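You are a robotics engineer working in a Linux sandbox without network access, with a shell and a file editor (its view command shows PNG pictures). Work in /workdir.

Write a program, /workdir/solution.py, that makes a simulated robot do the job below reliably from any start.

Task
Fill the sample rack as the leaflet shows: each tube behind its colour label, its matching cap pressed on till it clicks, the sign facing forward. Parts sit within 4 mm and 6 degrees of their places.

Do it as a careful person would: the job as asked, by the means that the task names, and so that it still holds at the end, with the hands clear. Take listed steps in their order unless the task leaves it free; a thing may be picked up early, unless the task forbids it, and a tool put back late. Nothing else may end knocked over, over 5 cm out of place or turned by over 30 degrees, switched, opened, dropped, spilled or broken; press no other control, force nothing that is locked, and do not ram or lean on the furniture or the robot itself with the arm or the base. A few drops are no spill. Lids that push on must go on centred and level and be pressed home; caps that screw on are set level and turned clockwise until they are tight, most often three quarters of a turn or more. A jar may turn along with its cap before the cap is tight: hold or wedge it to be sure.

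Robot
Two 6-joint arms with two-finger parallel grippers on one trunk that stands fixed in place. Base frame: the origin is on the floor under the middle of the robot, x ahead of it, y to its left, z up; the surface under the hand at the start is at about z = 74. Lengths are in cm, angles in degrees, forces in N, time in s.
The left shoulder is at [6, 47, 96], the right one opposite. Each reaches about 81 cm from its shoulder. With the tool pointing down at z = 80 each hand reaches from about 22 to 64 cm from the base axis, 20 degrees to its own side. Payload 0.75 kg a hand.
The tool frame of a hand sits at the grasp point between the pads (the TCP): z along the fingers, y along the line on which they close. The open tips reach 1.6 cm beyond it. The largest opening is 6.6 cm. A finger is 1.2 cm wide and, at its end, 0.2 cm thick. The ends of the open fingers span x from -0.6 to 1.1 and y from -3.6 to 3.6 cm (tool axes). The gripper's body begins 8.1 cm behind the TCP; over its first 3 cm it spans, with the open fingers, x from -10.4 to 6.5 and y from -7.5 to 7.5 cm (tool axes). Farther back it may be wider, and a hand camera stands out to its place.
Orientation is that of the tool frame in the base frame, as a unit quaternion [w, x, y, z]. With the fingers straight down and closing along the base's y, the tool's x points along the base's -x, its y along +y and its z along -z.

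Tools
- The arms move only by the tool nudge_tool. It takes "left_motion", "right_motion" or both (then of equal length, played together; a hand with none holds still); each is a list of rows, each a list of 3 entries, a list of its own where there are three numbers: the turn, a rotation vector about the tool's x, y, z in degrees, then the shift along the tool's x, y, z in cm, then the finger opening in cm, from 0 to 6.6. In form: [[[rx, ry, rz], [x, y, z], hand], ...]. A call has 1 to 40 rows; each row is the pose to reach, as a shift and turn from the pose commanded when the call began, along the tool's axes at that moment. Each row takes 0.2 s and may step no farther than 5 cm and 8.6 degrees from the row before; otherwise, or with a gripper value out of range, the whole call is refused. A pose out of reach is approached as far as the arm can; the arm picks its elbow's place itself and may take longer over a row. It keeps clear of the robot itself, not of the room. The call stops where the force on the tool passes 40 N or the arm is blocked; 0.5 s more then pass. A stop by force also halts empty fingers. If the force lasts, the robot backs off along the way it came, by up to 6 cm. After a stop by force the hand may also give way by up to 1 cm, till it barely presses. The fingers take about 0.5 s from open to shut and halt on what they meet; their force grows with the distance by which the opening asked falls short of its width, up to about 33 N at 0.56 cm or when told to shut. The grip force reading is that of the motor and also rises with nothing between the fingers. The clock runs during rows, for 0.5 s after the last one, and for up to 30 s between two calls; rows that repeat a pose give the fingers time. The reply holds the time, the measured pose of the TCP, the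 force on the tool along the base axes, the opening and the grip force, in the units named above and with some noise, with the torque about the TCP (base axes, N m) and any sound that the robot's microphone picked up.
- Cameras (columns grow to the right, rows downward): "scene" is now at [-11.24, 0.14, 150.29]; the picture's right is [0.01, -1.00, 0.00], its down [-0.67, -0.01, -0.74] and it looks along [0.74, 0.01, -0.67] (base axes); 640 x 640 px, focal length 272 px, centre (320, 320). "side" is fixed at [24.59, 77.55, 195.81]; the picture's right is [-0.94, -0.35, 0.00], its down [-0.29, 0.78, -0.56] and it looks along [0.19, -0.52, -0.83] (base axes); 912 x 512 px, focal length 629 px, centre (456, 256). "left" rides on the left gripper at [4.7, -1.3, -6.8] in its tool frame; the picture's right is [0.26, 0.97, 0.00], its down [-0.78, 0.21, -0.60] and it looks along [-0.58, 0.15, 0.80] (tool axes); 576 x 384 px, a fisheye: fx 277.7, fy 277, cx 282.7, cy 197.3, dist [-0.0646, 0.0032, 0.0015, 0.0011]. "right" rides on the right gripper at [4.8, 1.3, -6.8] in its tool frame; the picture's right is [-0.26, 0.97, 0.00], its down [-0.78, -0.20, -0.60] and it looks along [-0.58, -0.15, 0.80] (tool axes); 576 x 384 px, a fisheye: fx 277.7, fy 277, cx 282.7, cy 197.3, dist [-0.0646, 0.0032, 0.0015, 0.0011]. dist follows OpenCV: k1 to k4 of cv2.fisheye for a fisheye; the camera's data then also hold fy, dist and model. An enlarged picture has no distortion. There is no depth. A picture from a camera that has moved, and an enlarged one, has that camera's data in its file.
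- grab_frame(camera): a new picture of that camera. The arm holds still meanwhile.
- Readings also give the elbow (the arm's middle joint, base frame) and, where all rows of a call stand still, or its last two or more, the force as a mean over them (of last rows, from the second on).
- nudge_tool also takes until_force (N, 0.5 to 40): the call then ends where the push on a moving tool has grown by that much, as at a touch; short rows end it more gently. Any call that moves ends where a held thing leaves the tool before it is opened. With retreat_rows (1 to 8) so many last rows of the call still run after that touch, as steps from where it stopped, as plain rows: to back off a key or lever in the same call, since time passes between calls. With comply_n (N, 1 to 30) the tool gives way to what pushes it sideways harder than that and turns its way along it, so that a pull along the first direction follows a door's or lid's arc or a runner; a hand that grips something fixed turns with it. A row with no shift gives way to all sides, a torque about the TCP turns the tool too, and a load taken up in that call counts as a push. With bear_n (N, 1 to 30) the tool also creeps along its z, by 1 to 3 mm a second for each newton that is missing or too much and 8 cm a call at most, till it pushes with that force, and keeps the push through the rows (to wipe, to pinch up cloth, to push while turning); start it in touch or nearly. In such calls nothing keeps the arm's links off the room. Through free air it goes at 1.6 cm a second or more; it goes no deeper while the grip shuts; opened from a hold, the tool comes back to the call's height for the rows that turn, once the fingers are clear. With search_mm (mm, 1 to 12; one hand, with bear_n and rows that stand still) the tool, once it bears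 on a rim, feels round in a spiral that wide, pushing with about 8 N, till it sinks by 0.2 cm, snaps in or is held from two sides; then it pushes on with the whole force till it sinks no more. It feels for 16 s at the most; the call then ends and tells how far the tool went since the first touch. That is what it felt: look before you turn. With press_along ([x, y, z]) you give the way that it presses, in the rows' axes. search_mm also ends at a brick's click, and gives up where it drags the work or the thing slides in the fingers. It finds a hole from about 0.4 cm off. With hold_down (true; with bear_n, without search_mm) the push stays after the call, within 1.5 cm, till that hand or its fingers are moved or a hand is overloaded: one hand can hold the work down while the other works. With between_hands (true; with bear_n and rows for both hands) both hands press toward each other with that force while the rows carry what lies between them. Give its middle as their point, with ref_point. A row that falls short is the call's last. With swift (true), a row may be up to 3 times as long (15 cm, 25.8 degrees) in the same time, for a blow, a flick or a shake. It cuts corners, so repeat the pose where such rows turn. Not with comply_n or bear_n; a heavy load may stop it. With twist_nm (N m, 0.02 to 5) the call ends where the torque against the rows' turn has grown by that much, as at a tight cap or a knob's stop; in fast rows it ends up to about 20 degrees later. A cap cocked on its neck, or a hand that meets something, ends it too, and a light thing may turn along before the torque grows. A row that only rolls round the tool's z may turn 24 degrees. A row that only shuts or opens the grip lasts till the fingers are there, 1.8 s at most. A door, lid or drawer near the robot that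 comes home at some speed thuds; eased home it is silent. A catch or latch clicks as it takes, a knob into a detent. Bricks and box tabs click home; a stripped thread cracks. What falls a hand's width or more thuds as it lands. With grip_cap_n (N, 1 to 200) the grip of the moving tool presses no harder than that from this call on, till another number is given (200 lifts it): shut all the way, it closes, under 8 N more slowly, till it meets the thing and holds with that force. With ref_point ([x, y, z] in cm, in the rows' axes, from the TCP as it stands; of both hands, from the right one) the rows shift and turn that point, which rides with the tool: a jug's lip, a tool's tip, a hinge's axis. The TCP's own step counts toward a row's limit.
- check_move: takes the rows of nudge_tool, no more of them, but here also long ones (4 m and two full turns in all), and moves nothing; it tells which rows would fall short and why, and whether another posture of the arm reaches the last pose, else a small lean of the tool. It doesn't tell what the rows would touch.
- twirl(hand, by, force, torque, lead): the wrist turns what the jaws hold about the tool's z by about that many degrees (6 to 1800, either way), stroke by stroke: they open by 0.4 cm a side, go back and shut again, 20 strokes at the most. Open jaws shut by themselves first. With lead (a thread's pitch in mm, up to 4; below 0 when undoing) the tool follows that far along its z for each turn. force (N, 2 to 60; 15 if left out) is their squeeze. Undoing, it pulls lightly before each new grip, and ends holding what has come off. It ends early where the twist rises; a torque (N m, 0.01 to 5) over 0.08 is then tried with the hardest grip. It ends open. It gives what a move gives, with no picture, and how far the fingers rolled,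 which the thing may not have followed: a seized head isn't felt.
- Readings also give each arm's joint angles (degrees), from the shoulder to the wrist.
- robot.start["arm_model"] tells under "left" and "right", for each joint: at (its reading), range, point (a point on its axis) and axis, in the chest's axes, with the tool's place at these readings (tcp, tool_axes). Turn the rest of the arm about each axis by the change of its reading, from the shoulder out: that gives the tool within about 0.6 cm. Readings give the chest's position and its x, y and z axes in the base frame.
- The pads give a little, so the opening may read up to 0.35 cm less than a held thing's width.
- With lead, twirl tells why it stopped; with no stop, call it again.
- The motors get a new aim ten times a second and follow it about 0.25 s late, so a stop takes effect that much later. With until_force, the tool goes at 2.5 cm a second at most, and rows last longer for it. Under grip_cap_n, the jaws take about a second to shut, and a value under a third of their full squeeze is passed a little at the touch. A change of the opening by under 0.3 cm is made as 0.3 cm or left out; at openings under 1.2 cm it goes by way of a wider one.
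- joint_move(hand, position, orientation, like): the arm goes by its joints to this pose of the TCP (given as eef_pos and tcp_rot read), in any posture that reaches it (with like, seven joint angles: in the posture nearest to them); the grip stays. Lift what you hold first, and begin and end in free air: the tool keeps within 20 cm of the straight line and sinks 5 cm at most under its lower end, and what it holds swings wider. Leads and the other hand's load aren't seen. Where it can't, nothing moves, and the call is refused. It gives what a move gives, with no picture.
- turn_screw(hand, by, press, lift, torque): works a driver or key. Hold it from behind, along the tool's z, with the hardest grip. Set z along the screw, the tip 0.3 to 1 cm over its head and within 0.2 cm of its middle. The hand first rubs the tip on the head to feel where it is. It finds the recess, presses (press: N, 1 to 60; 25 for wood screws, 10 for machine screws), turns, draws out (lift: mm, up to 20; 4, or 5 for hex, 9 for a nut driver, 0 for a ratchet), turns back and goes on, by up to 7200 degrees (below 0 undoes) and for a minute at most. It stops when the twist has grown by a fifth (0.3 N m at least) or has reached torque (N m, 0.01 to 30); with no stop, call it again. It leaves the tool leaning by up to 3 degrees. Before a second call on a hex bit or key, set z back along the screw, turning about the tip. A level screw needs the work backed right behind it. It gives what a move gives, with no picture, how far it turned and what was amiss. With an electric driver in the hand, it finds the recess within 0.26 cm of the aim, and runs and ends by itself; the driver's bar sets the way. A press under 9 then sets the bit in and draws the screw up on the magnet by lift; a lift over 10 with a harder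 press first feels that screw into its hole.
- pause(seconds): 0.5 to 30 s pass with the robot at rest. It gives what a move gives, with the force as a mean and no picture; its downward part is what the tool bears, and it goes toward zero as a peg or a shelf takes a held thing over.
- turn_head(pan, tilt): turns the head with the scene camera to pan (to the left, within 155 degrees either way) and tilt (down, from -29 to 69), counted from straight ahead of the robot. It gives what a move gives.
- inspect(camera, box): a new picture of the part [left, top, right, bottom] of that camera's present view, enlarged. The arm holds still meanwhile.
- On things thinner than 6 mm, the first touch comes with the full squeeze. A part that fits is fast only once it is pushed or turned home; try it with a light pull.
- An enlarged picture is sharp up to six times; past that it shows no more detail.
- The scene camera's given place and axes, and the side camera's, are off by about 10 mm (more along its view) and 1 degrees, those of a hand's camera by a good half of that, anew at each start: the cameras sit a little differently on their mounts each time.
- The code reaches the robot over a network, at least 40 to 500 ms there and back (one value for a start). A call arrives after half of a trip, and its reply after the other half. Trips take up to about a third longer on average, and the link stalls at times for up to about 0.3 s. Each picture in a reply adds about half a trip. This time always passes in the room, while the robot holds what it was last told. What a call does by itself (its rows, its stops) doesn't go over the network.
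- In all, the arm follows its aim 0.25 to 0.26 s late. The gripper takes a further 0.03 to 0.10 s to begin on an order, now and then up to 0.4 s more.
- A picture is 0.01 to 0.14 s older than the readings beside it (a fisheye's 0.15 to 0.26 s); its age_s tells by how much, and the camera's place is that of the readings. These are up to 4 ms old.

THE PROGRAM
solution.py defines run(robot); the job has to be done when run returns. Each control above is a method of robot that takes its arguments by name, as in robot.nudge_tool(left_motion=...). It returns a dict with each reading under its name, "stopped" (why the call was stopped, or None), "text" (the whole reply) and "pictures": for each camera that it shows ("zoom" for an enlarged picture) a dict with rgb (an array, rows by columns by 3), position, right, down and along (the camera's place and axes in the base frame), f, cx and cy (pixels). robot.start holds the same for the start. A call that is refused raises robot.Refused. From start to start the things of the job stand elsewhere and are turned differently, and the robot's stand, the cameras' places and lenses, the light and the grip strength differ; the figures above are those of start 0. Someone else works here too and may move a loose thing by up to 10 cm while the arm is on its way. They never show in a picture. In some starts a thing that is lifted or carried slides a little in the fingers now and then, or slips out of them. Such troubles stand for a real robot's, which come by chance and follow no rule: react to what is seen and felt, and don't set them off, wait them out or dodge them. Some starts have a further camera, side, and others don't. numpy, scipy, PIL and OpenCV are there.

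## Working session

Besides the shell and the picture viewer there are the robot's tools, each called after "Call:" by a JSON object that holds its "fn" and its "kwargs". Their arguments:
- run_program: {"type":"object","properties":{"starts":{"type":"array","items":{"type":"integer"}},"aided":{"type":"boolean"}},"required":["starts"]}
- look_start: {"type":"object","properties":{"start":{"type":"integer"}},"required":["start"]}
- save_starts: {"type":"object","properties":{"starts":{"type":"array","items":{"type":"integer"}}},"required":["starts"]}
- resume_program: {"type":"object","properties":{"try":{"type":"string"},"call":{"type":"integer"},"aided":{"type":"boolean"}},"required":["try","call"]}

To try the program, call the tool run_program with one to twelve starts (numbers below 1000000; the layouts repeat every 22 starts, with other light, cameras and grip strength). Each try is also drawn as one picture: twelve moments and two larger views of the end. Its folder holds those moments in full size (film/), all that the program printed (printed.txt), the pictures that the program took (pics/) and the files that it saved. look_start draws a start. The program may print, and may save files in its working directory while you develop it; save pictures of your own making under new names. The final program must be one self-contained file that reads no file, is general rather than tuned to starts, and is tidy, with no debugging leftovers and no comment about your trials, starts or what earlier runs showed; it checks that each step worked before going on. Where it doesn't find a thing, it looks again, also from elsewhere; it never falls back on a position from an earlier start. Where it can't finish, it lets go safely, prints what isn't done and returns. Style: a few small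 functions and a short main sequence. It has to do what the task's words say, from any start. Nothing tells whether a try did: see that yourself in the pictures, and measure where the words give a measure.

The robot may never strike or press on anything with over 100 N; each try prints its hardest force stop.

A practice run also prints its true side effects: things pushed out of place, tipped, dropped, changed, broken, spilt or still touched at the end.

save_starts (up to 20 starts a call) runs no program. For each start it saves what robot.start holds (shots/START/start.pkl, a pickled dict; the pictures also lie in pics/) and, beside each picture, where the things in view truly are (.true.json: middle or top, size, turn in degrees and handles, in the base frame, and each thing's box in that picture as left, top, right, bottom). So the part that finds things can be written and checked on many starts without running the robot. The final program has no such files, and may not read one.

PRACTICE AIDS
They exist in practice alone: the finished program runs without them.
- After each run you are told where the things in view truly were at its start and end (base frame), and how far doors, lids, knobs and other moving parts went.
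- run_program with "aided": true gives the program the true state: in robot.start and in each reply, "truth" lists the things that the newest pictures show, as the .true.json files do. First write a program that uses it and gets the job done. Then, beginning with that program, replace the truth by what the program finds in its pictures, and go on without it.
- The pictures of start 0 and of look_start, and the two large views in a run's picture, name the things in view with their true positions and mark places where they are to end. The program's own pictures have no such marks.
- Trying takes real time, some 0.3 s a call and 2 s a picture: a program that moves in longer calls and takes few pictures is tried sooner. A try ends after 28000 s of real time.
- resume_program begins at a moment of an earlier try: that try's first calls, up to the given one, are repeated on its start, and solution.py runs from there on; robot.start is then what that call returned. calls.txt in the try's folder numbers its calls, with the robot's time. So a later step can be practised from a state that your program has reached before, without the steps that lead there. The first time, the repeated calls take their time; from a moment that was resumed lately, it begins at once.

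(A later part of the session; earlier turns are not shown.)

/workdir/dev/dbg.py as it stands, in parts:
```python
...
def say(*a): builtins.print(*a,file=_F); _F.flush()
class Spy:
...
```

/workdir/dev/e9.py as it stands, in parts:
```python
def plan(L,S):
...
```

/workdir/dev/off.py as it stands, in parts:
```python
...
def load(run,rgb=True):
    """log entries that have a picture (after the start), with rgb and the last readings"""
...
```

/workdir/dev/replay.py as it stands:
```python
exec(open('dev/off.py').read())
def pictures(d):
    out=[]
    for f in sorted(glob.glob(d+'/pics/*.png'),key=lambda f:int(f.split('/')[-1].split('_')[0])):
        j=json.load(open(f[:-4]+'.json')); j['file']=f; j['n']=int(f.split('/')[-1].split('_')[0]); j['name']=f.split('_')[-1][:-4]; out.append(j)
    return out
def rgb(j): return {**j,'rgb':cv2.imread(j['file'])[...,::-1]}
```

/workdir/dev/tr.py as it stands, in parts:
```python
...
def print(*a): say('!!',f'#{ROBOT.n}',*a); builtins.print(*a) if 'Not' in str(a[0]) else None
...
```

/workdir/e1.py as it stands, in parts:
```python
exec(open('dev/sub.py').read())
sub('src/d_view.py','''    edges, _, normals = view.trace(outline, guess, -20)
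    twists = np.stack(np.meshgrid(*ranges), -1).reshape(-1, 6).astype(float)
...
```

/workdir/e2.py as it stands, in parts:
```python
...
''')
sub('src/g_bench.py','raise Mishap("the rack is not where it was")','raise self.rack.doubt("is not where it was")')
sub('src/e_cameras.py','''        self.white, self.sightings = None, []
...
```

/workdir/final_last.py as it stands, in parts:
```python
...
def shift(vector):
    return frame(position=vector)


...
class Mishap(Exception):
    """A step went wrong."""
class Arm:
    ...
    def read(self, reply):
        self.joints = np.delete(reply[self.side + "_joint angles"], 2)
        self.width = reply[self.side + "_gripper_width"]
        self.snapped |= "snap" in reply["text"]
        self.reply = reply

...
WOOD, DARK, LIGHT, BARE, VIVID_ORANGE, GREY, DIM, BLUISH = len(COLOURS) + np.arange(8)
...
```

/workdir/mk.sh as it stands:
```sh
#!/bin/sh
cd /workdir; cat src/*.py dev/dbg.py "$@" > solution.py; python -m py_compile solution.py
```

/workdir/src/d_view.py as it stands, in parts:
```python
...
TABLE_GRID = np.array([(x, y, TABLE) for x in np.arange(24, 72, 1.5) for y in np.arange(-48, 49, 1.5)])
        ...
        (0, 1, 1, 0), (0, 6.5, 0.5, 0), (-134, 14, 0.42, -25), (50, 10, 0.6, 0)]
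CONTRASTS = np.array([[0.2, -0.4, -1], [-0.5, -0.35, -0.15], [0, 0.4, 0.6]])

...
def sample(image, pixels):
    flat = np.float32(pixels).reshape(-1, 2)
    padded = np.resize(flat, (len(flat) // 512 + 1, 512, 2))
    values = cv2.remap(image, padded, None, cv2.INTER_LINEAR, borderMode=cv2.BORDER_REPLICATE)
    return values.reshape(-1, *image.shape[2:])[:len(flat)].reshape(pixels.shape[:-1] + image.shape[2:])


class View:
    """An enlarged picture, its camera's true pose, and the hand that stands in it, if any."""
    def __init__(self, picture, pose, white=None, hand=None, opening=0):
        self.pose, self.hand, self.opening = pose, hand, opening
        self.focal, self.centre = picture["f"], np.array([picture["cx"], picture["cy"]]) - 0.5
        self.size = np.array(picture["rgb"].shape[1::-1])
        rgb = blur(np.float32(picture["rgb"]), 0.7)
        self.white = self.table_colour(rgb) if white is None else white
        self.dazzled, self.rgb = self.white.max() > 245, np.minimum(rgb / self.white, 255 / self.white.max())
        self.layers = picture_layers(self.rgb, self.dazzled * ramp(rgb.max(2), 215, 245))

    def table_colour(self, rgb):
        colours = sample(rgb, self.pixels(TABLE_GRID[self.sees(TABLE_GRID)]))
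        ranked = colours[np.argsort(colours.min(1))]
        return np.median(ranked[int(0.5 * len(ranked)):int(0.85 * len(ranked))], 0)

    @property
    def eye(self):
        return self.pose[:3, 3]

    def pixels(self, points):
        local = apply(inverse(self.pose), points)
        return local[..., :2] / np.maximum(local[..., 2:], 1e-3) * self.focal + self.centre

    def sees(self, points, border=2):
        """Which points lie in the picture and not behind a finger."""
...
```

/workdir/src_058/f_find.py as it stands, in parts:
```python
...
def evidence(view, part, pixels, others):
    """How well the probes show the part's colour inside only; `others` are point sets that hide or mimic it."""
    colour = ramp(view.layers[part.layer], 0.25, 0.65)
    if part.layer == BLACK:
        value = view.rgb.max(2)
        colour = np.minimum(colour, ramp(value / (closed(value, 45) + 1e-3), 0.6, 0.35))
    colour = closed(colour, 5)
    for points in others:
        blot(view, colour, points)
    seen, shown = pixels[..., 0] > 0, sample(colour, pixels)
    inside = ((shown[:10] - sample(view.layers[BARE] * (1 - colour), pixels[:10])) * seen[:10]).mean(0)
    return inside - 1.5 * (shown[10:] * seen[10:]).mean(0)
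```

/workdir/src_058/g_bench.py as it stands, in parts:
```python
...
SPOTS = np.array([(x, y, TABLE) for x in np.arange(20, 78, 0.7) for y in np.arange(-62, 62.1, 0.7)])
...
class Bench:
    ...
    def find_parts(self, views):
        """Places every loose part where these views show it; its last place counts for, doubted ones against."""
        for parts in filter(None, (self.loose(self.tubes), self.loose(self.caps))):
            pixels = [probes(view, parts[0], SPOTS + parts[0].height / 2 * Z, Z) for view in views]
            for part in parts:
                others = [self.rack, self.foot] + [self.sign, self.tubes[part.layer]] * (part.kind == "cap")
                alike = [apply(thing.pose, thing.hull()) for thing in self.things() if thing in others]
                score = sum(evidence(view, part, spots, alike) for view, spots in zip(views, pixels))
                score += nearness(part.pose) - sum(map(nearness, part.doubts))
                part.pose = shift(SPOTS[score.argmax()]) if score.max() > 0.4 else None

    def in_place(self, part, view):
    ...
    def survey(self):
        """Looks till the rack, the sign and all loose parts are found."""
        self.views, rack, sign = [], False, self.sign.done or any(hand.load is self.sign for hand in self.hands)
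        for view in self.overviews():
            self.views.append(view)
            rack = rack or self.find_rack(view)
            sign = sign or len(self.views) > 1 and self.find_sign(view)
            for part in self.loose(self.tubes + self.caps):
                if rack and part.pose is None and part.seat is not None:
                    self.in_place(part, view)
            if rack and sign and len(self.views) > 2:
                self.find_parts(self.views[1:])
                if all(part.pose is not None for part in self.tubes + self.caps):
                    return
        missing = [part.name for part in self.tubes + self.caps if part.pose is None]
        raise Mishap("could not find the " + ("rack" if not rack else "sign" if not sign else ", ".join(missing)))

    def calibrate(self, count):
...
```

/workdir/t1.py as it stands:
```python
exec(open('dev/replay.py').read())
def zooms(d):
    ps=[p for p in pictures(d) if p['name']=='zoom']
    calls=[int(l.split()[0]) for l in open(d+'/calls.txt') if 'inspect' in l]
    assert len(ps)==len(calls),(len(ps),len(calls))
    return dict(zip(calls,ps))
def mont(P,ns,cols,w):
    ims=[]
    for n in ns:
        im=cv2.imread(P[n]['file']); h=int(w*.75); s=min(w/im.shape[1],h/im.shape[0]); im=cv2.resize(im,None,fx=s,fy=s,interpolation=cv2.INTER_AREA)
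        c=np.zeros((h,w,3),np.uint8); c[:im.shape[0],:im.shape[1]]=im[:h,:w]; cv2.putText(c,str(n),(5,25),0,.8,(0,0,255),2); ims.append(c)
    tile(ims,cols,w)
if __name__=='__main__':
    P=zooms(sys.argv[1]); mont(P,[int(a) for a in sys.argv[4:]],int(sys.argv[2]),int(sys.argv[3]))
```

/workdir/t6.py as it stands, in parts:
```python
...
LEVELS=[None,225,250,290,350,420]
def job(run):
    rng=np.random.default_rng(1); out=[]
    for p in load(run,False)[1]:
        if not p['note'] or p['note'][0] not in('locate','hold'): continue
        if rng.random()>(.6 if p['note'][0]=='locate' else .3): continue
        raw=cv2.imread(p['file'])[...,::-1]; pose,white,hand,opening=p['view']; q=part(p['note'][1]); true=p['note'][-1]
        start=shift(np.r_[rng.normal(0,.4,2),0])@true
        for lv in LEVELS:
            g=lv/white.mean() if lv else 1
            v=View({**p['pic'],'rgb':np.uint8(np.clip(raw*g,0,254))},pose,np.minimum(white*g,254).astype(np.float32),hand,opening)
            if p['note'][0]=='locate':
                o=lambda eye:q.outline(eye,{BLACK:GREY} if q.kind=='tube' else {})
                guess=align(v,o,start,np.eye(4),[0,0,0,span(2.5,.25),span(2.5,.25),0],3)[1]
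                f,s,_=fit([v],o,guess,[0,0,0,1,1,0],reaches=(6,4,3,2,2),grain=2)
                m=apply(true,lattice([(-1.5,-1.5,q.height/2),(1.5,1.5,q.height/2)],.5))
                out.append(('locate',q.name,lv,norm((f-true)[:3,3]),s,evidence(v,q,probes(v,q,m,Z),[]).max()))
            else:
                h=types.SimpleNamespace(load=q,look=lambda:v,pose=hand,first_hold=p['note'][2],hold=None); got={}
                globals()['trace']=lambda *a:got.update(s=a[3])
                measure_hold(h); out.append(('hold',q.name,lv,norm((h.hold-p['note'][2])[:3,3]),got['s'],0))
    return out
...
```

```bash
cd /workdir && python - <<'E'
f='src/d_view.py'; s=open(f).read()
old=s[s.index('    def table_colour'):s.index('    @property\n    def eye')]
new='''    def table_colour(self, rgb):
        """Where the table is overexposed, its tint is taken from the pale pixels that are not."""
        colours = sample(rgb, self.pixels(TABLE_GRID[self.sees(TABLE_GRID)]))
        ranked = colours[np.argsort(colours.min(1))]
        white = np.median(ranked[int(0.5 * len(ranked)):int(0.85 * len(ranked))], 0)
        pale = rgb[(rgb.max(2) < 240) & (rgb.min(2) > 170)]
        return white if white.max() < CLIPPED else 280 * np.median(pale / pale.mean(1, keepdims=True), 0)

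'''
s=s.replace(old,new).replace('self.white.max() > 245','self.white.max() > CLIPPED').replace('215, 245))','215, CLIPPED))')
s=s.replace('CONTRASTS = np','CLIPPED = 248\nCONTRASTS = np')
open(f,'w').write(s)
s=open('t6.py').read()
s=s.replace("    for p in load(run,False)[1]:\n","""    ps=load(run,False)[1]; W={}
    for side in('left','right'):
        p=next(p for p in ps if p['camera']==side and p['view']); raw=cv2.imread(p['file'])[...,::-1]; pose,white,hand,opening=p['view']
        for lv in LEVELS: W[side,lv]=View({**p['pic'],'rgb':np.uint8(np.clip(raw*(lv/white.mean() if lv else 1),0,254))},pose,None,hand,opening).white
    for p in ps:
""").replace("np.minimum(white*g,254).astype(np.float32)","W[p['camera'],lv]")
open('t6.py','w').write(s)
E
time OMP_NUM_THREADS=1 OPENBLAS_NUM_THREADS=1 timeout 560 python t6.py src 12
```

```text
locate err90 / sup10 / shown10 at [None, 225, 250, 290, 350, 420]
green tube   14 | 0.00 0.70  0.7 | 0.01 0.70  0.7 | 0.02 0.73  0.7 | 0.05 0.73  0.7 | 0.19 0.64  1.0 | 2.59 0.28  0.3
pink tube    18 | 0.00 0.69  1.0 | 0.03 0.71  1.0 | 0.09 0.80  1.0 | 0.20 0.66  0.9 | 1.37 0.18 -0.7 | 2.62 0.07 -0.8
orange tube  23 | 0.00 0.80  0.8 | 0.01 0.80  0.7 | 0.11 0.86  0.9 | 0.11 0.79  0.9 | 2.25 0.28  0.3 | 3.76 0.07 -0.5
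purple tube  19 | 0.00 0.71  0.7 | 0.00 0.71  0.7 | 0.05 0.78  0.7 | 0.18 0.72  0.8 | 0.52 0.52  0.7 | 1.00 0.28  0.1
black tube    7 | 0.00 0.51 -0.1 | 0.00 0.51 -0.1 | 0.04 0.45  0.0 | 0.02 0.52 -0.2 | 0.06 0.37 -0.6 | 2.38 0.23 -0.9
red tube     20 | 0.00 0.70  0.8 | 0.00 0.70  0.8 | 0.04 0.73  0.9 | 0.06 0.71  0.8 | 0.08 0.52  0.8 | 2.95 0.28  0.2
blue tube    18 | 0.00 0.81  0.6 | 0.00 0.81  0.6 | 0.02 0.81  0.7 | 0.04 0.74  0.7 | 0.08 0.48  0.6 | 3.17 0.27  0.0
yellow tube  13 | 0.00 0.87  0.9 | 0.01 0.87  0.9 | 0.07 0.87  0.9 | 0.09 0.86  0.9 | 0.12 0.62  0.9 | 1.73 0.35  0.4
green cap    23 | 0.00 1.00  1.0 | 0.00 1.00  1.0 | 0.00 1.00  1.0 | 0.01 1.00  1.0 | 0.03 1.00  1.0 | 0.05 1.00  0.9
pink cap     13 | 0.00 1.00  1.0 | 0.01 0.98  0.7 | 0.04 0.95  0.9 | 0.10 0.63  0.1 | 0.20 0.42 -0.6 | 1.27 0.10 -0.7
orange cap    9 | 0.00 1.00  1.0 | 0.00 1.00  0.9 | 0.03 1.00  1.0 | 0.09 0.96  0.9 | 0.14 0.79  0.9 | 0.10 0.59  0.1
purple cap    9 | 0.00 1.00  1.0 | 0.00 1.00  1.0 | 0.02 1.00  1.0 | 0.03 0.99  1.0 | 0.04 1.00  1.0 | 0.05 1.00  1.0
black cap    21 | 0.00 0.89  0.8 | 0.00 0.89  0.8 | 0.01 0.85  0.8 | 0.01 0.89  0.7 | 0.02 0.89  0.5 | 0.04 0.84  0.2
red cap      11 | 0.00 1.00  1.0 | 0.00 1.00  1.0 | 0.02 1.00  1.0 | 0.05 1.00  1.0 | 0.04 1.00  1.0 | 0.03 1.00  0.9
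blue cap     12 | 0.00 1.00  1.0 | 0.00 1.00  1.0 | 0.01 1.00  1.0 | 0.04 1.00  1.0 | 0.04 1.00  1.0 | 0.03 1.00  1.0
yellow cap   26 | 0.00 1.00  1.0 | 0.00 1.00  1.0 | 0.03 1.00  1.0 | 0.08 0.97  1.0 | 0.10 0.82  1.0 | 0.09 0.87  0.9
hold err90 / sup10 / shown10 at [None, 225, 250, 290, 350, 420]
green tube    1 | 0.00 0.80 | 0.00 0.80 | 0.00 0.79 | 0.00 0.80 | 0.00 0.68 | 0.00 0.73
orange tube   6 | 0.00 0.90 | 0.00 0.90 | 0.00 0.82 | 0.20 0.81 | 0.00 0.76 | 0.00 0.25
purple tube   8 | 0.00 0.65 | 0.00 0.65 | 0.00 0.69 | 0.00 0.68 | 0.00 0.61 | 0.00 0.45
black tube    2 | 0.00 0.88 | 0.00 0.88 | 0.00 0.84 | 0.00 0.88 | 0.00 0.59 | 0.00 0.12
red tube      4 | 0.00 0.78 | 0.00 0.77 | 0.00 0.77 | 0.00 0.78 | 0.00 0.74 | 1.04 0.55
blue tube     9 | 0.00 0.72 | 0.00 0.72 | 0.00 0.70 | 0.00 0.71 | 0.00 0.66 | 0.22 0.61
yellow tube   2 | 0.00 0.82 | 0.00 0.84 | 0.00 0.83 | 0.00 0.79 | 0.00 0.83 | 0.00 0.57
green cap    12 | 0.05 0.94 | 0.05 0.94 | 0.06 0.94 | 0.09 0.94 | 0.05 0.93 | 0.06 0.93
pink cap      9 | 0.04 0.91 | 0.06 0.84 | 0.06 0.92 | 0.09 0.85 | 0.07 0.59 | 0.10 0.42
orange cap    5 | 0.07 0.91 | 0.07 0.91 | 0.06 0.93 | 0.09 0.91 | 0.08 0.91 | 0.11 0.80
purple cap    6 | 0.02 0.94 | 0.02 0.94 | 0.04 0.94 | 0.04 0.93 | 0.07 0.95 | 0.06 0.95
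black cap    13 | 0.04 0.60 | 0.04 0.59 | 0.04 0.53 | 0.04 0.60 | 0.06 0.57 | 0.07 0.55
red cap       3 | 0.02 0.89 | 0.02 0.89 | 0.01 0.89 | 0.04 0.94 | 0.04 0.93 | 0.04 0.94
blue cap      6 | 0.04 0.93 | 0.04 0.93 | 0.04 0.93 | 0.05 0.93 | 0.03 0.91 | 0.04 0.93
yellow cap    8 | 0.03 0.87 | 0.03 0.87 | 0.07 0.89 | 0.08 0.89 | 0.09 0.84 | 0.16 0.83
real	1m30.138s
user	2m45.299s
sys	0m1.569s
```

```bash
cd /workdir && python - <<'E'
f='src/f_find.py'; s=open(f).read()
old='''    inside = ((shown[:10] - sample(view.layers[BARE] * (1 - colour), pixels[:10])) * seen[:10]).mean(0)
'''
new='''    bare = 0 if view.dazzled else sample(view.layers[BARE] * (1 - colour), pixels[:10])
    inside = ((shown[:10] - bare) * seen[:10]).mean(0)
'''
assert old in s; open(f,'w').write(s.replace(old,new))
f='src/g_bench.py'; s=open(f).read()
old='''                part.pose = shift(SPOTS[score.argmax()]) if score.max() > 0.4 else None
'''
assert old in s
old='''        missing = [part.name for part in self.tubes + self.caps if part.pose is None]
        raise Mishap("could not find the " + ("rack" if not rack else "sign" if not sign else ", ".join(missing)))
'''
new='''        missing = [part for part in self.tubes + self.caps if part.pose is None]
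        for part in missing:
            part.doubts = []
        names = "rack" if not rack else "sign" if not sign else ", ".join(part.name for part in missing)
        raise Mishap(f"could not find the {names}")
'''
assert old in s; open(f,'w').write(s.replace(old,new))
E
./mk.sh dev/tr.py
```

```text
(no output)
```

Call:
{"fn": "run_program", "kwargs": {"starts": [165]}}

```text
start 165: the program ran to its end; ended at 1218 s after 699 calls; force stops 0; side effects: none; picture: runs/061_start165/film.png
truly, at the start (base frame, cm): sample rack middle [56.2, -1.5, 79.9], turned -92.0 degrees; black button tube middle [63.2, 43.3, 78.8], turned -76.0 degrees; red button tube middle [57.3, -20.4, 78.8], turned -95.0 degrees; blue button tube middle [52.6, 26.6, 78.8], turned -88.0 degrees; yellow button tube middle [58.3, -33.3, 78.8], turned -83.0 degrees; green button tube middle [52.1, 37.8, 78.8], turned -121.0 degrees; pink button tube middle [54.6, -37.8, 78.8], turned -3.0 degrees; orange button tube middle [55.8, 21.9, 78.8], turned -104.0 degrees; purple button tube middle [51.7, -27.4, 78.8], turned -110.0 degrees; header sign middle [62.0, 29.5, 79.2], turned -89.0 degrees; black tube cap middle [33.2, -18.6, 75.0], turned 107.0 degrees; red tube cap middle [40.1, 32.4, 75.0], turned -48.0 degrees; blue tube cap middle [35.3, -39.5, 75.0], turned -145.0 degrees; yellow tube cap middle [41.5, 17.8, 75.0], turned -104.0 degrees; green tube cap middle [39.6, -16.2, 75.0], turned 67.0 degrees; pink tube cap middle [34.8, 23.6, 75.0], turned 131.0 degrees
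truly, at the end (base frame, cm): sample rack middle [36.4, -1.1, 79.9], turned -88.0 degrees; black button tube middle [31.6, 10.2, 79.8], turned -22.0 degrees; red button tube middle [31.8, 3.6, 79.8], turned -99.0 degrees; blue button tube middle [32.0, -2.8, 79.8], turned -76.0 degrees; yellow button tube middle [32.1, -9.3, 79.8], turned -65.0 degrees; green button tube middle [38.0, 7.2, 83.0], turned -113.0 degrees; pink button tube middle [38.2, 0.6, 83.0], turned 14.0 degrees; orange button tube middle [38.4, -5.9, 83.0], turned -84.0 degrees; purple button tube middle [38.7, -12.4, 83.0], turned -100.0 degrees; header sign middle [42.7, -0.9, 88.7], turned -88.0 degrees; black tube cap middle [31.6, 10.2, 84.4], turned 166.0 degrees; red tube cap middle [31.8, 3.6, 84.4], turned -28.0 degrees; blue tube cap middle [32.0, -2.8, 84.4], turned 156.0 degrees; yellow tube cap middle [32.1, -9.3, 84.4], turned -65.0 degrees; green tube cap middle [38.0, 7.2, 87.6], turned 166.0 degrees; pink tube cap middle [38.2, 0.6, 87.6], turned 70.0 degrees
```

```bash
cd /workdir && grep -E 'locate|hold |!!|rack |sign |miss' runs/061_start165/out.txt | grep -v survey | cut -c1-95 | grep -vE ' r [a-z]+ (tube|cap)' | head -120; tail -2 runs/061_start165/out.txt
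```

```text
#13 track [0.00]
#54 misses [3.33 3.78 4.00]
#55 == set_up_rack play [0.27 -0.10 -0.11 0.29] [0.38 -0.09 -0.08 0.15]
#60 rack [54.45 -3.76 73.89] yaw -89.7 lean 0.2 sup 0.43
#60 locate red tube [57.80 -20.82] moved [0.70 -0.12] sup 0.72 
#62 rack [56.75 -2.50 74.44] yaw -88.8 lean 0.1 sup 0.08
!! #62 the rack is not where it was
#68 == set_up_rack play [0.27 -0.10 -0.11 0.29] [0.38 -0.09 -0.08 0.15]
#70 track [0.04]
#74 locate green cap [40.13 -16.54] moved [0.53 -0.04] sup 1.00 
#76 locate green cap [40.05 -16.57] moved [-0.08 -0.03] sup 1.00 
#96 rack [50.85 0.04 74.07] yaw -86.6 lean 0.4 sup 0.95
#96 locate black cap [33.66 -18.78] moved [0.36 -0.18] sup 1.00 
#98 rack [50.79 -0.04 74.09] yaw -86.7 lean 0.3 sup 1.00
#98 locate black cap [33.63 -18.81] moved [-0.03 -0.03] sup 1.00 
#117 rack [50.81 0.01 74.07] yaw -86.8 lean 0.1 sup 0.95
#119 rack [50.75 -0.03 74.05] yaw -86.8 lean 0.2 sup 0.83
#139 rack [39.73 -0.69 74.02] yaw -96.3 lean 0.1 sup 0.93
#141 rack [39.69 -0.72 74.07] yaw -96.3 lean 0.1 sup 0.78
#188 misses [4.09 4.40 5.42]
#195 locate green tube [52.98 37.44] moved [0.08 0.04] sup 0.92 
#197 locate green tube [52.98 37.40] moved [0.00 -0.04] sup 0.88 
#202 hold l green tube tilt 14 w 2.55 fit [-0.35 -0.06 -0.00] sup 0.92 gain 0.0 
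#206 hold l green tube tilt 14 w 2.55 fit [-4.61 0.01 -1.41] sup 0.65 gain 0.6 
#206 rack [36.78 -1.23 73.92] yaw -89.2 lean 0.0 sup 0.94
#208 hold l green tube tilt 14 w 2.55 fit [-3.18 -0.03 -0.74] sup 0.67 gain 0.4 
#208 rack [36.75 -1.24 73.95] yaw -89.2 lean 0.1 sup 0.93
#227 locate pink tube [54.79 -38.27] moved [0.49 -0.07] sup 0.78 
#229 locate pink tube [54.90 -38.24] moved [0.11 0.03] sup 0.87 
#239 rack [36.97 -1.36 73.99] yaw -89.2 lean 0.2 sup 0.92
#241 rack [36.96 -1.36 73.98] yaw -89.2 lean 0.2 sup 0.87
#256 locate orange tube [56.62 21.46] moved [-0.48 0.16] sup 1.00 
#258 locate orange tube [56.58 21.40] moved [-0.04 -0.06] sup 0.98 
#261 hold l orange tube tilt 22 w 2.55 fit [-1.61 -0.01 0.33] sup 0.86 gain 2.2 
#265 hold l orange tube tilt 22 w 2.55 fit [-1.51 -0.01 0.32] sup 0.88 gain 2.0 
#265 rack [36.74 -1.18 73.97] yaw -89.0 lean 0.0 sup 0.89
#267 hold l orange tube tilt 22 w 2.55 fit [-1.05 0.04 0.29] sup 0.92 gain 1.4 
#267 rack [36.73 -1.22 73.99] yaw -89.0 lean 0.1 sup 0.92
#285 locate purple tube [52.08 -27.82] moved [-0.12 -0.12] sup 0.80 
#287 locate purple tube [52.18 -27.79] moved [0.10 0.04] sup 0.88 
#294 rack [36.99 -1.36 73.97] yaw -89.2 lean 0.1 sup 0.93
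#296 rack [36.97 -1.34 73.99] yaw -89.2 lean 0.1 sup 0.91
#313 locate green cap [46.05 -48.71] moved [0.15 -0.01] sup 1.00 
#315 locate green cap [46.04 -48.66] moved [-0.01 0.05] sup 1.00 
#321 rack [37.00 -1.30 73.97] yaw -89.1 lean 0.1 sup 0.90
#323 rack [36.99 -1.34 73.97] yaw -89.2 lean 0.2 sup 0.88
#339 rack [36.62 -1.28 74.05] yaw -89.9 lean 0.1 sup 0.91
#339 locate pink cap [35.57 23.38] moved [0.17 -0.02] sup 0.83 
#341 locate pink cap [35.49 23.37] moved [-0.08 -0.02] sup 0.76 
#349 hold l pink cap tilt 14 w 3.05 fit [0.21 -0.12 -0.13] sup 0.93 gain 0.0 
#353 hold l pink cap tilt 14 w 3.05 fit [0.27 -0.13 -0.12] sup 0.83 gain -0.0 
#353 rack [36.91 -1.23 73.93] yaw -89.1 lean 0.1 sup 0.91
#355 hold l pink cap tilt 14 w 3.05 fit [-0.19 -0.07 -0.16] sup 0.93 gain 0.0 
#355 rack [36.91 -1.23 73.91] yaw -89.0 lean 0.2 sup 0.88
#371 rack [37.05 -1.72 74.07] yaw -89.0 lean 0.4 sup 0.85
#371 locate orange cap [34.11 39.02] moved [0.11 0.22] sup 1.00 
#373 rack [36.98 -1.57 74.23] yaw -89.2 lean 0.4 sup 0.80
#373 locate orange cap [34.06 39.10] moved [-0.05 0.07] sup 1.00 
#376 hold l orange cap tilt 22 w 3.02 fit [-0.26 0.06 0.07] sup 1.00 gain 0.0 
#379 hold l orange cap tilt 22 w 3.02 fit [0.39 0.08 0.07] sup 0.93 gain 0.0 
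#379 rack [36.86 -1.27 73.90] yaw -88.9 lean 0.1 sup 0.88
#381 hold l orange cap tilt 22 w 3.02 fit [0.37 0.09 0.04] sup 0.97 gain -0.0 
#381 rack [36.89 -1.28 73.90] yaw -88.9 lean 0.1 sup 0.90
#397 locate purple cap [33.09 -31.79] moved [-0.21 0.11] sup 1.00 
#399 locate purple cap [33.08 -31.77] moved [-0.02 0.02] sup 1.00 
#405 rack [37.05 -1.38 74.11] yaw -89.1 lean 0.2 sup 0.92
#407 rack [37.03 -1.36 74.12] yaw -89.1 lean 0.2 sup 0.91
#423 locate black tube [64.32 42.85] moved [0.22 -0.15] sup 0.60 
#425 locate black tube [64.24 42.78] moved [-0.09 -0.07] sup 0.70 
#428 hold l black tube tilt 22 w 2.52 fit [-2.60 0.06 -0.51] sup 0.53 gain 0.2 
#433 hold l black tube tilt 22 w 2.52 fit [-5.74 -0.00 -1.02] sup 0.57 gain 0.6 
#433 rack [36.85 -1.26 73.99] yaw -89.2 lean 0.1 sup 0.95
#435 hold l black tube tilt 22 w 2.52 fit [-5.00 -0.01 -0.83] sup 0.40 gain 1.4 
#435 rack [36.77 -1.31 73.97] yaw -89.2 lean 0.1 sup 0.97
#450 locate red tube [57.71 -20.87] moved [-0.09 -0.17] sup 0.95 
#452 locate red tube [57.74 -20.85] moved [0.03 0.02] sup 1.00 
#461 rack [36.98 -1.41 73.99] yaw -89.2 lean 0.3 sup 0.93
#463 rack [36.93 -1.37 74.03] yaw -89.3 lean 0.3 sup 0.88
#483 locate blue tube [53.39 26.26] moved [-0.21 0.06] sup 0.78 
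#485 locate blue tube [53.23 26.28] moved [-0.16 0.02] sup 0.98 
#488 hold l blue tube tilt 22 w 2.55 fit [-3.70 -0.00 -0.68] sup 0.81 gain 1.8 
#492 hold l blue tube tilt 22 w 2.55 fit [-1.06 0.04 0.05] sup 0.82 gain 0.2 
#492 rack [36.80 -1.22 73.96] yaw -89.1 lean 0.1 sup 0.92
#494 hold l blue tube tilt 22 w 2.55 fit [-1.28 0.02 0.04] sup 0.76 gain 0.0 
#494 rack [36.73 -1.23 74.03] yaw -89.1 lean 0.2 sup 0.85
#509 locate yellow tube [58.54 -33.84] moved [0.04 0.16] sup 0.83 
#511 locate yellow tube [58.62 -33.83] moved [0.08 0.01] sup 0.95 
#518 rack [37.00 -1.38 74.02] yaw -89.2 lean 0.2 sup 0.89
#520 rack [36.98 -1.38 74.01] yaw -89.2 lean 0.3 sup 0.87
#535 locate black cap [34.78 -51.53] moved [0.08 -0.03] sup 1.00 
#537 locate black cap [34.77 -51.45] moved [-0.01 0.08] sup 0.97 
#543 rack [36.99 -1.38 74.00] yaw -89.3 lean 0.2 sup 0.83
#545 rack [36.97 -1.38 73.99] yaw -89.3 lean 0.2 sup 0.81
#565 locate red cap [41.14 32.22] moved [0.14 -0.28] sup 1.00 
#567 locate red cap [41.01 32.12] moved [-0.12 -0.10] sup 1.00 
#573 hold l red cap tilt 4 w 3.05 fit [-0.15 -0.05 0.09] sup 0.96 gain 0.0 
#577 hold l red cap tilt 4 w 3.05 fit [-0.31 0.02 0.01] sup 0.93 gain 0.0 
#577 rack [36.83 -1.25 73.97] yaw -89.2 lean 0.2 sup 0.82
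#579 hold l red cap tilt 4 w 3.05 fit [-0.27 0.03 0.01] sup 0.93 gain 0.1 
#579 rack [36.81 -1.26 73.96] yaw -89.2 lean 0.2 sup 0.82
#596 rack [37.07 -1.16 74.00] yaw -89.1 lean 0.1 sup 0.76
#596 locate blue cap [35.50 -39.67] moved [0.10 -0.07] sup 1.00 
#598 rack [37.11 -1.13 74.07] yaw -89.2 lean 0.1 sup 0.91
#598 locate blue cap [35.49 -39.67] moved [-0.00 -0.00] sup 1.00 
#604 rack [36.99 -1.37 74.05] yaw -89.2 lean 0.3 sup 0.85
#606 rack [37.00 -1.40 74.01] yaw -89.2 lean 0.4 sup 0.85
#624 rack [37.01 -1.43 73.99] yaw -89.2 lean 0.4 sup 0.88
#624 locate yellow cap [42.36 17.53] moved [-0.04 -0.27] sup 1.00 
#626 locate yellow cap [42.24 17.60] moved [-0.12 0.07] sup 1.00 
#629 hold l yellow cap tilt 30 w 3.05 fit [-0.47 0.02 0.13] sup 0.97 gain 0.1 
#633 hold l yellow cap tilt 29 w 3.05 fit [-0.60 0.07 0.05] sup 0.97 gain -0.0 
#633 rack [36.83 -1.24 74.02] yaw -88.7 lean 0.1 sup 0.87
#635 hold l yellow cap tilt 29 w 3.05 fit [-0.68 0.06 0.05] sup 0.97 gain -0.0 
#635 rack [36.82 -1.24 74.02] yaw -88.8 lean 0.1 sup 0.82
#649 == place_sign play [0.33 -0.03 -0.09 0.27] [0.40 0.04 -0.19 0.30]
#655 sign [62.98 28.86 79.00] yaw -89.4 lean 0.2 sup 1.00 None None None
#667 sign [41.96 33.81 95.45] yaw -90.1 lean 1.9 sup 0.68 None None None
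#677 sign [42.25 33.98 95.69] yaw -90.5 lean 0.5 sup 0.71 None None None
#677 signhold [-1.56 0.00 6.75] lean 19.6
#680 sign [43.25 -1.25 95.21] yaw -89.3 lean 3.6 sup 0.78 None None None
#699 miss [0.00 0.05 0.00 0.02 0.00 -0.17] 3.3
!! #699 The rack is filled.
```

```bash
cd /workdir && cat > t3.py <<'E'
exec(open('t1.py').read().split("if __name__")[0])
d='runs/061_start165'; P=zooms(d)
for i,k in enumerate(['left']): P[i]={'file':f'{d}/pics/000_{k}.png'}
mont(P,[0,256,339,341,349,371,423,max(P)],4,480)
E
python t3.py
```

```text
(no output)
```

View /workdir/v/m.png

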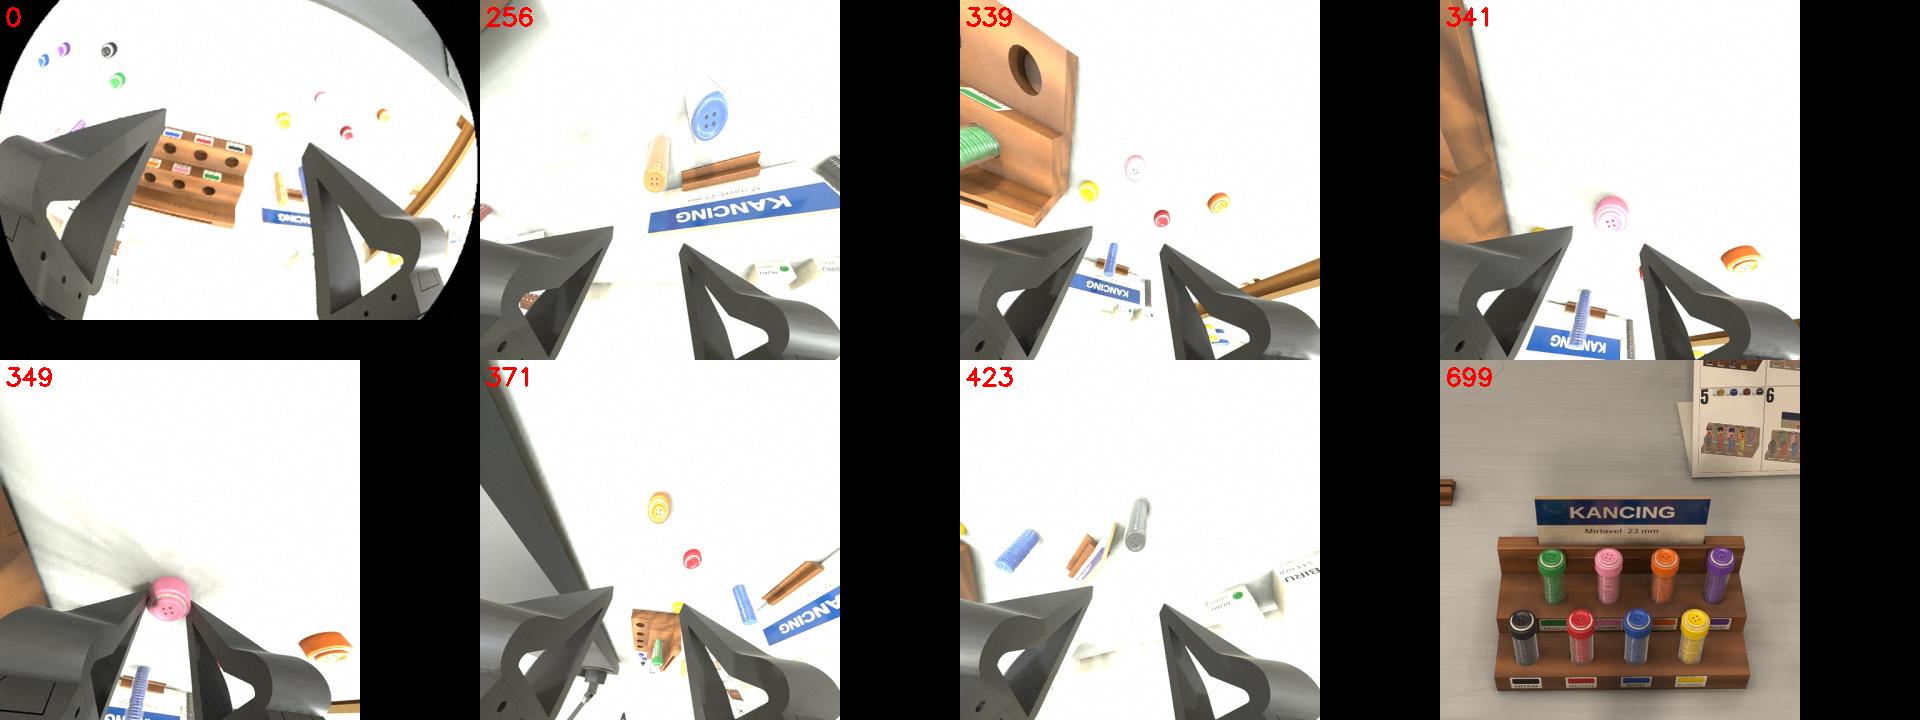

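```bash
cd /workdir && cat > dev/hot.py <<'E'
_keep0=Spy._keep; GAINS={}
PLANS={0:{'scene':255},1:{'scene':295},2:{'right':330},3:{'left':255,'right':275},4:{'left':320,'right':300},5:{'scene':240,'right':245}}
def _hot(s,name,kw,r):
    if name=='start':
        k=int(round(r['left_eef_pos'][0]*100))%6; s.plan=PLANS[k]; say('!! plan',s.plan)
    cam=kw.get('camera')
    if name=='inspect' and cam in s.plan:
        p=r['pictures']['zoom']
        if cam not in GAINS: GAINS[cam]=s.plan[cam]/np.percentile(p['rgb'].mean(2),80)
        p['rgb']=np.uint8(np.clip(p['rgb']*GAINS[cam],0,254))
    _keep0(s,name,kw,r)
Spy._keep=_hot
E
./mk.sh dev/tr.py dev/hot.py; python - <<'E'
import glob,pickle,os
for d in sorted(glob.glob('/workdir/runs/05[2-4]_start*')):
    if os.path.exists(d+'/log.pkl'):
        e=pickle.load(open(d+'/log.pkl','rb'))[0]; print(d.split('start')[1],int(round(e['left_eef_pos'][0]*100))%6,end='; ')
E
```

```text
100 0; 101 3; 102 2; 103 4; 104 5; 105 5; 106 1; 107 5; 108 1; 109 5; 110 1; 99 5; 107 5; 109 5; 111 5; 112 4; 113 3; 114 0; 115 0; 116 5; 117 4; 118 1; 119 2; 120 2; 121 2; 122 0; 123 0; 124 1; 125 5; 126 4; 127 3; 128 4; 129 2; 130 2; 
```

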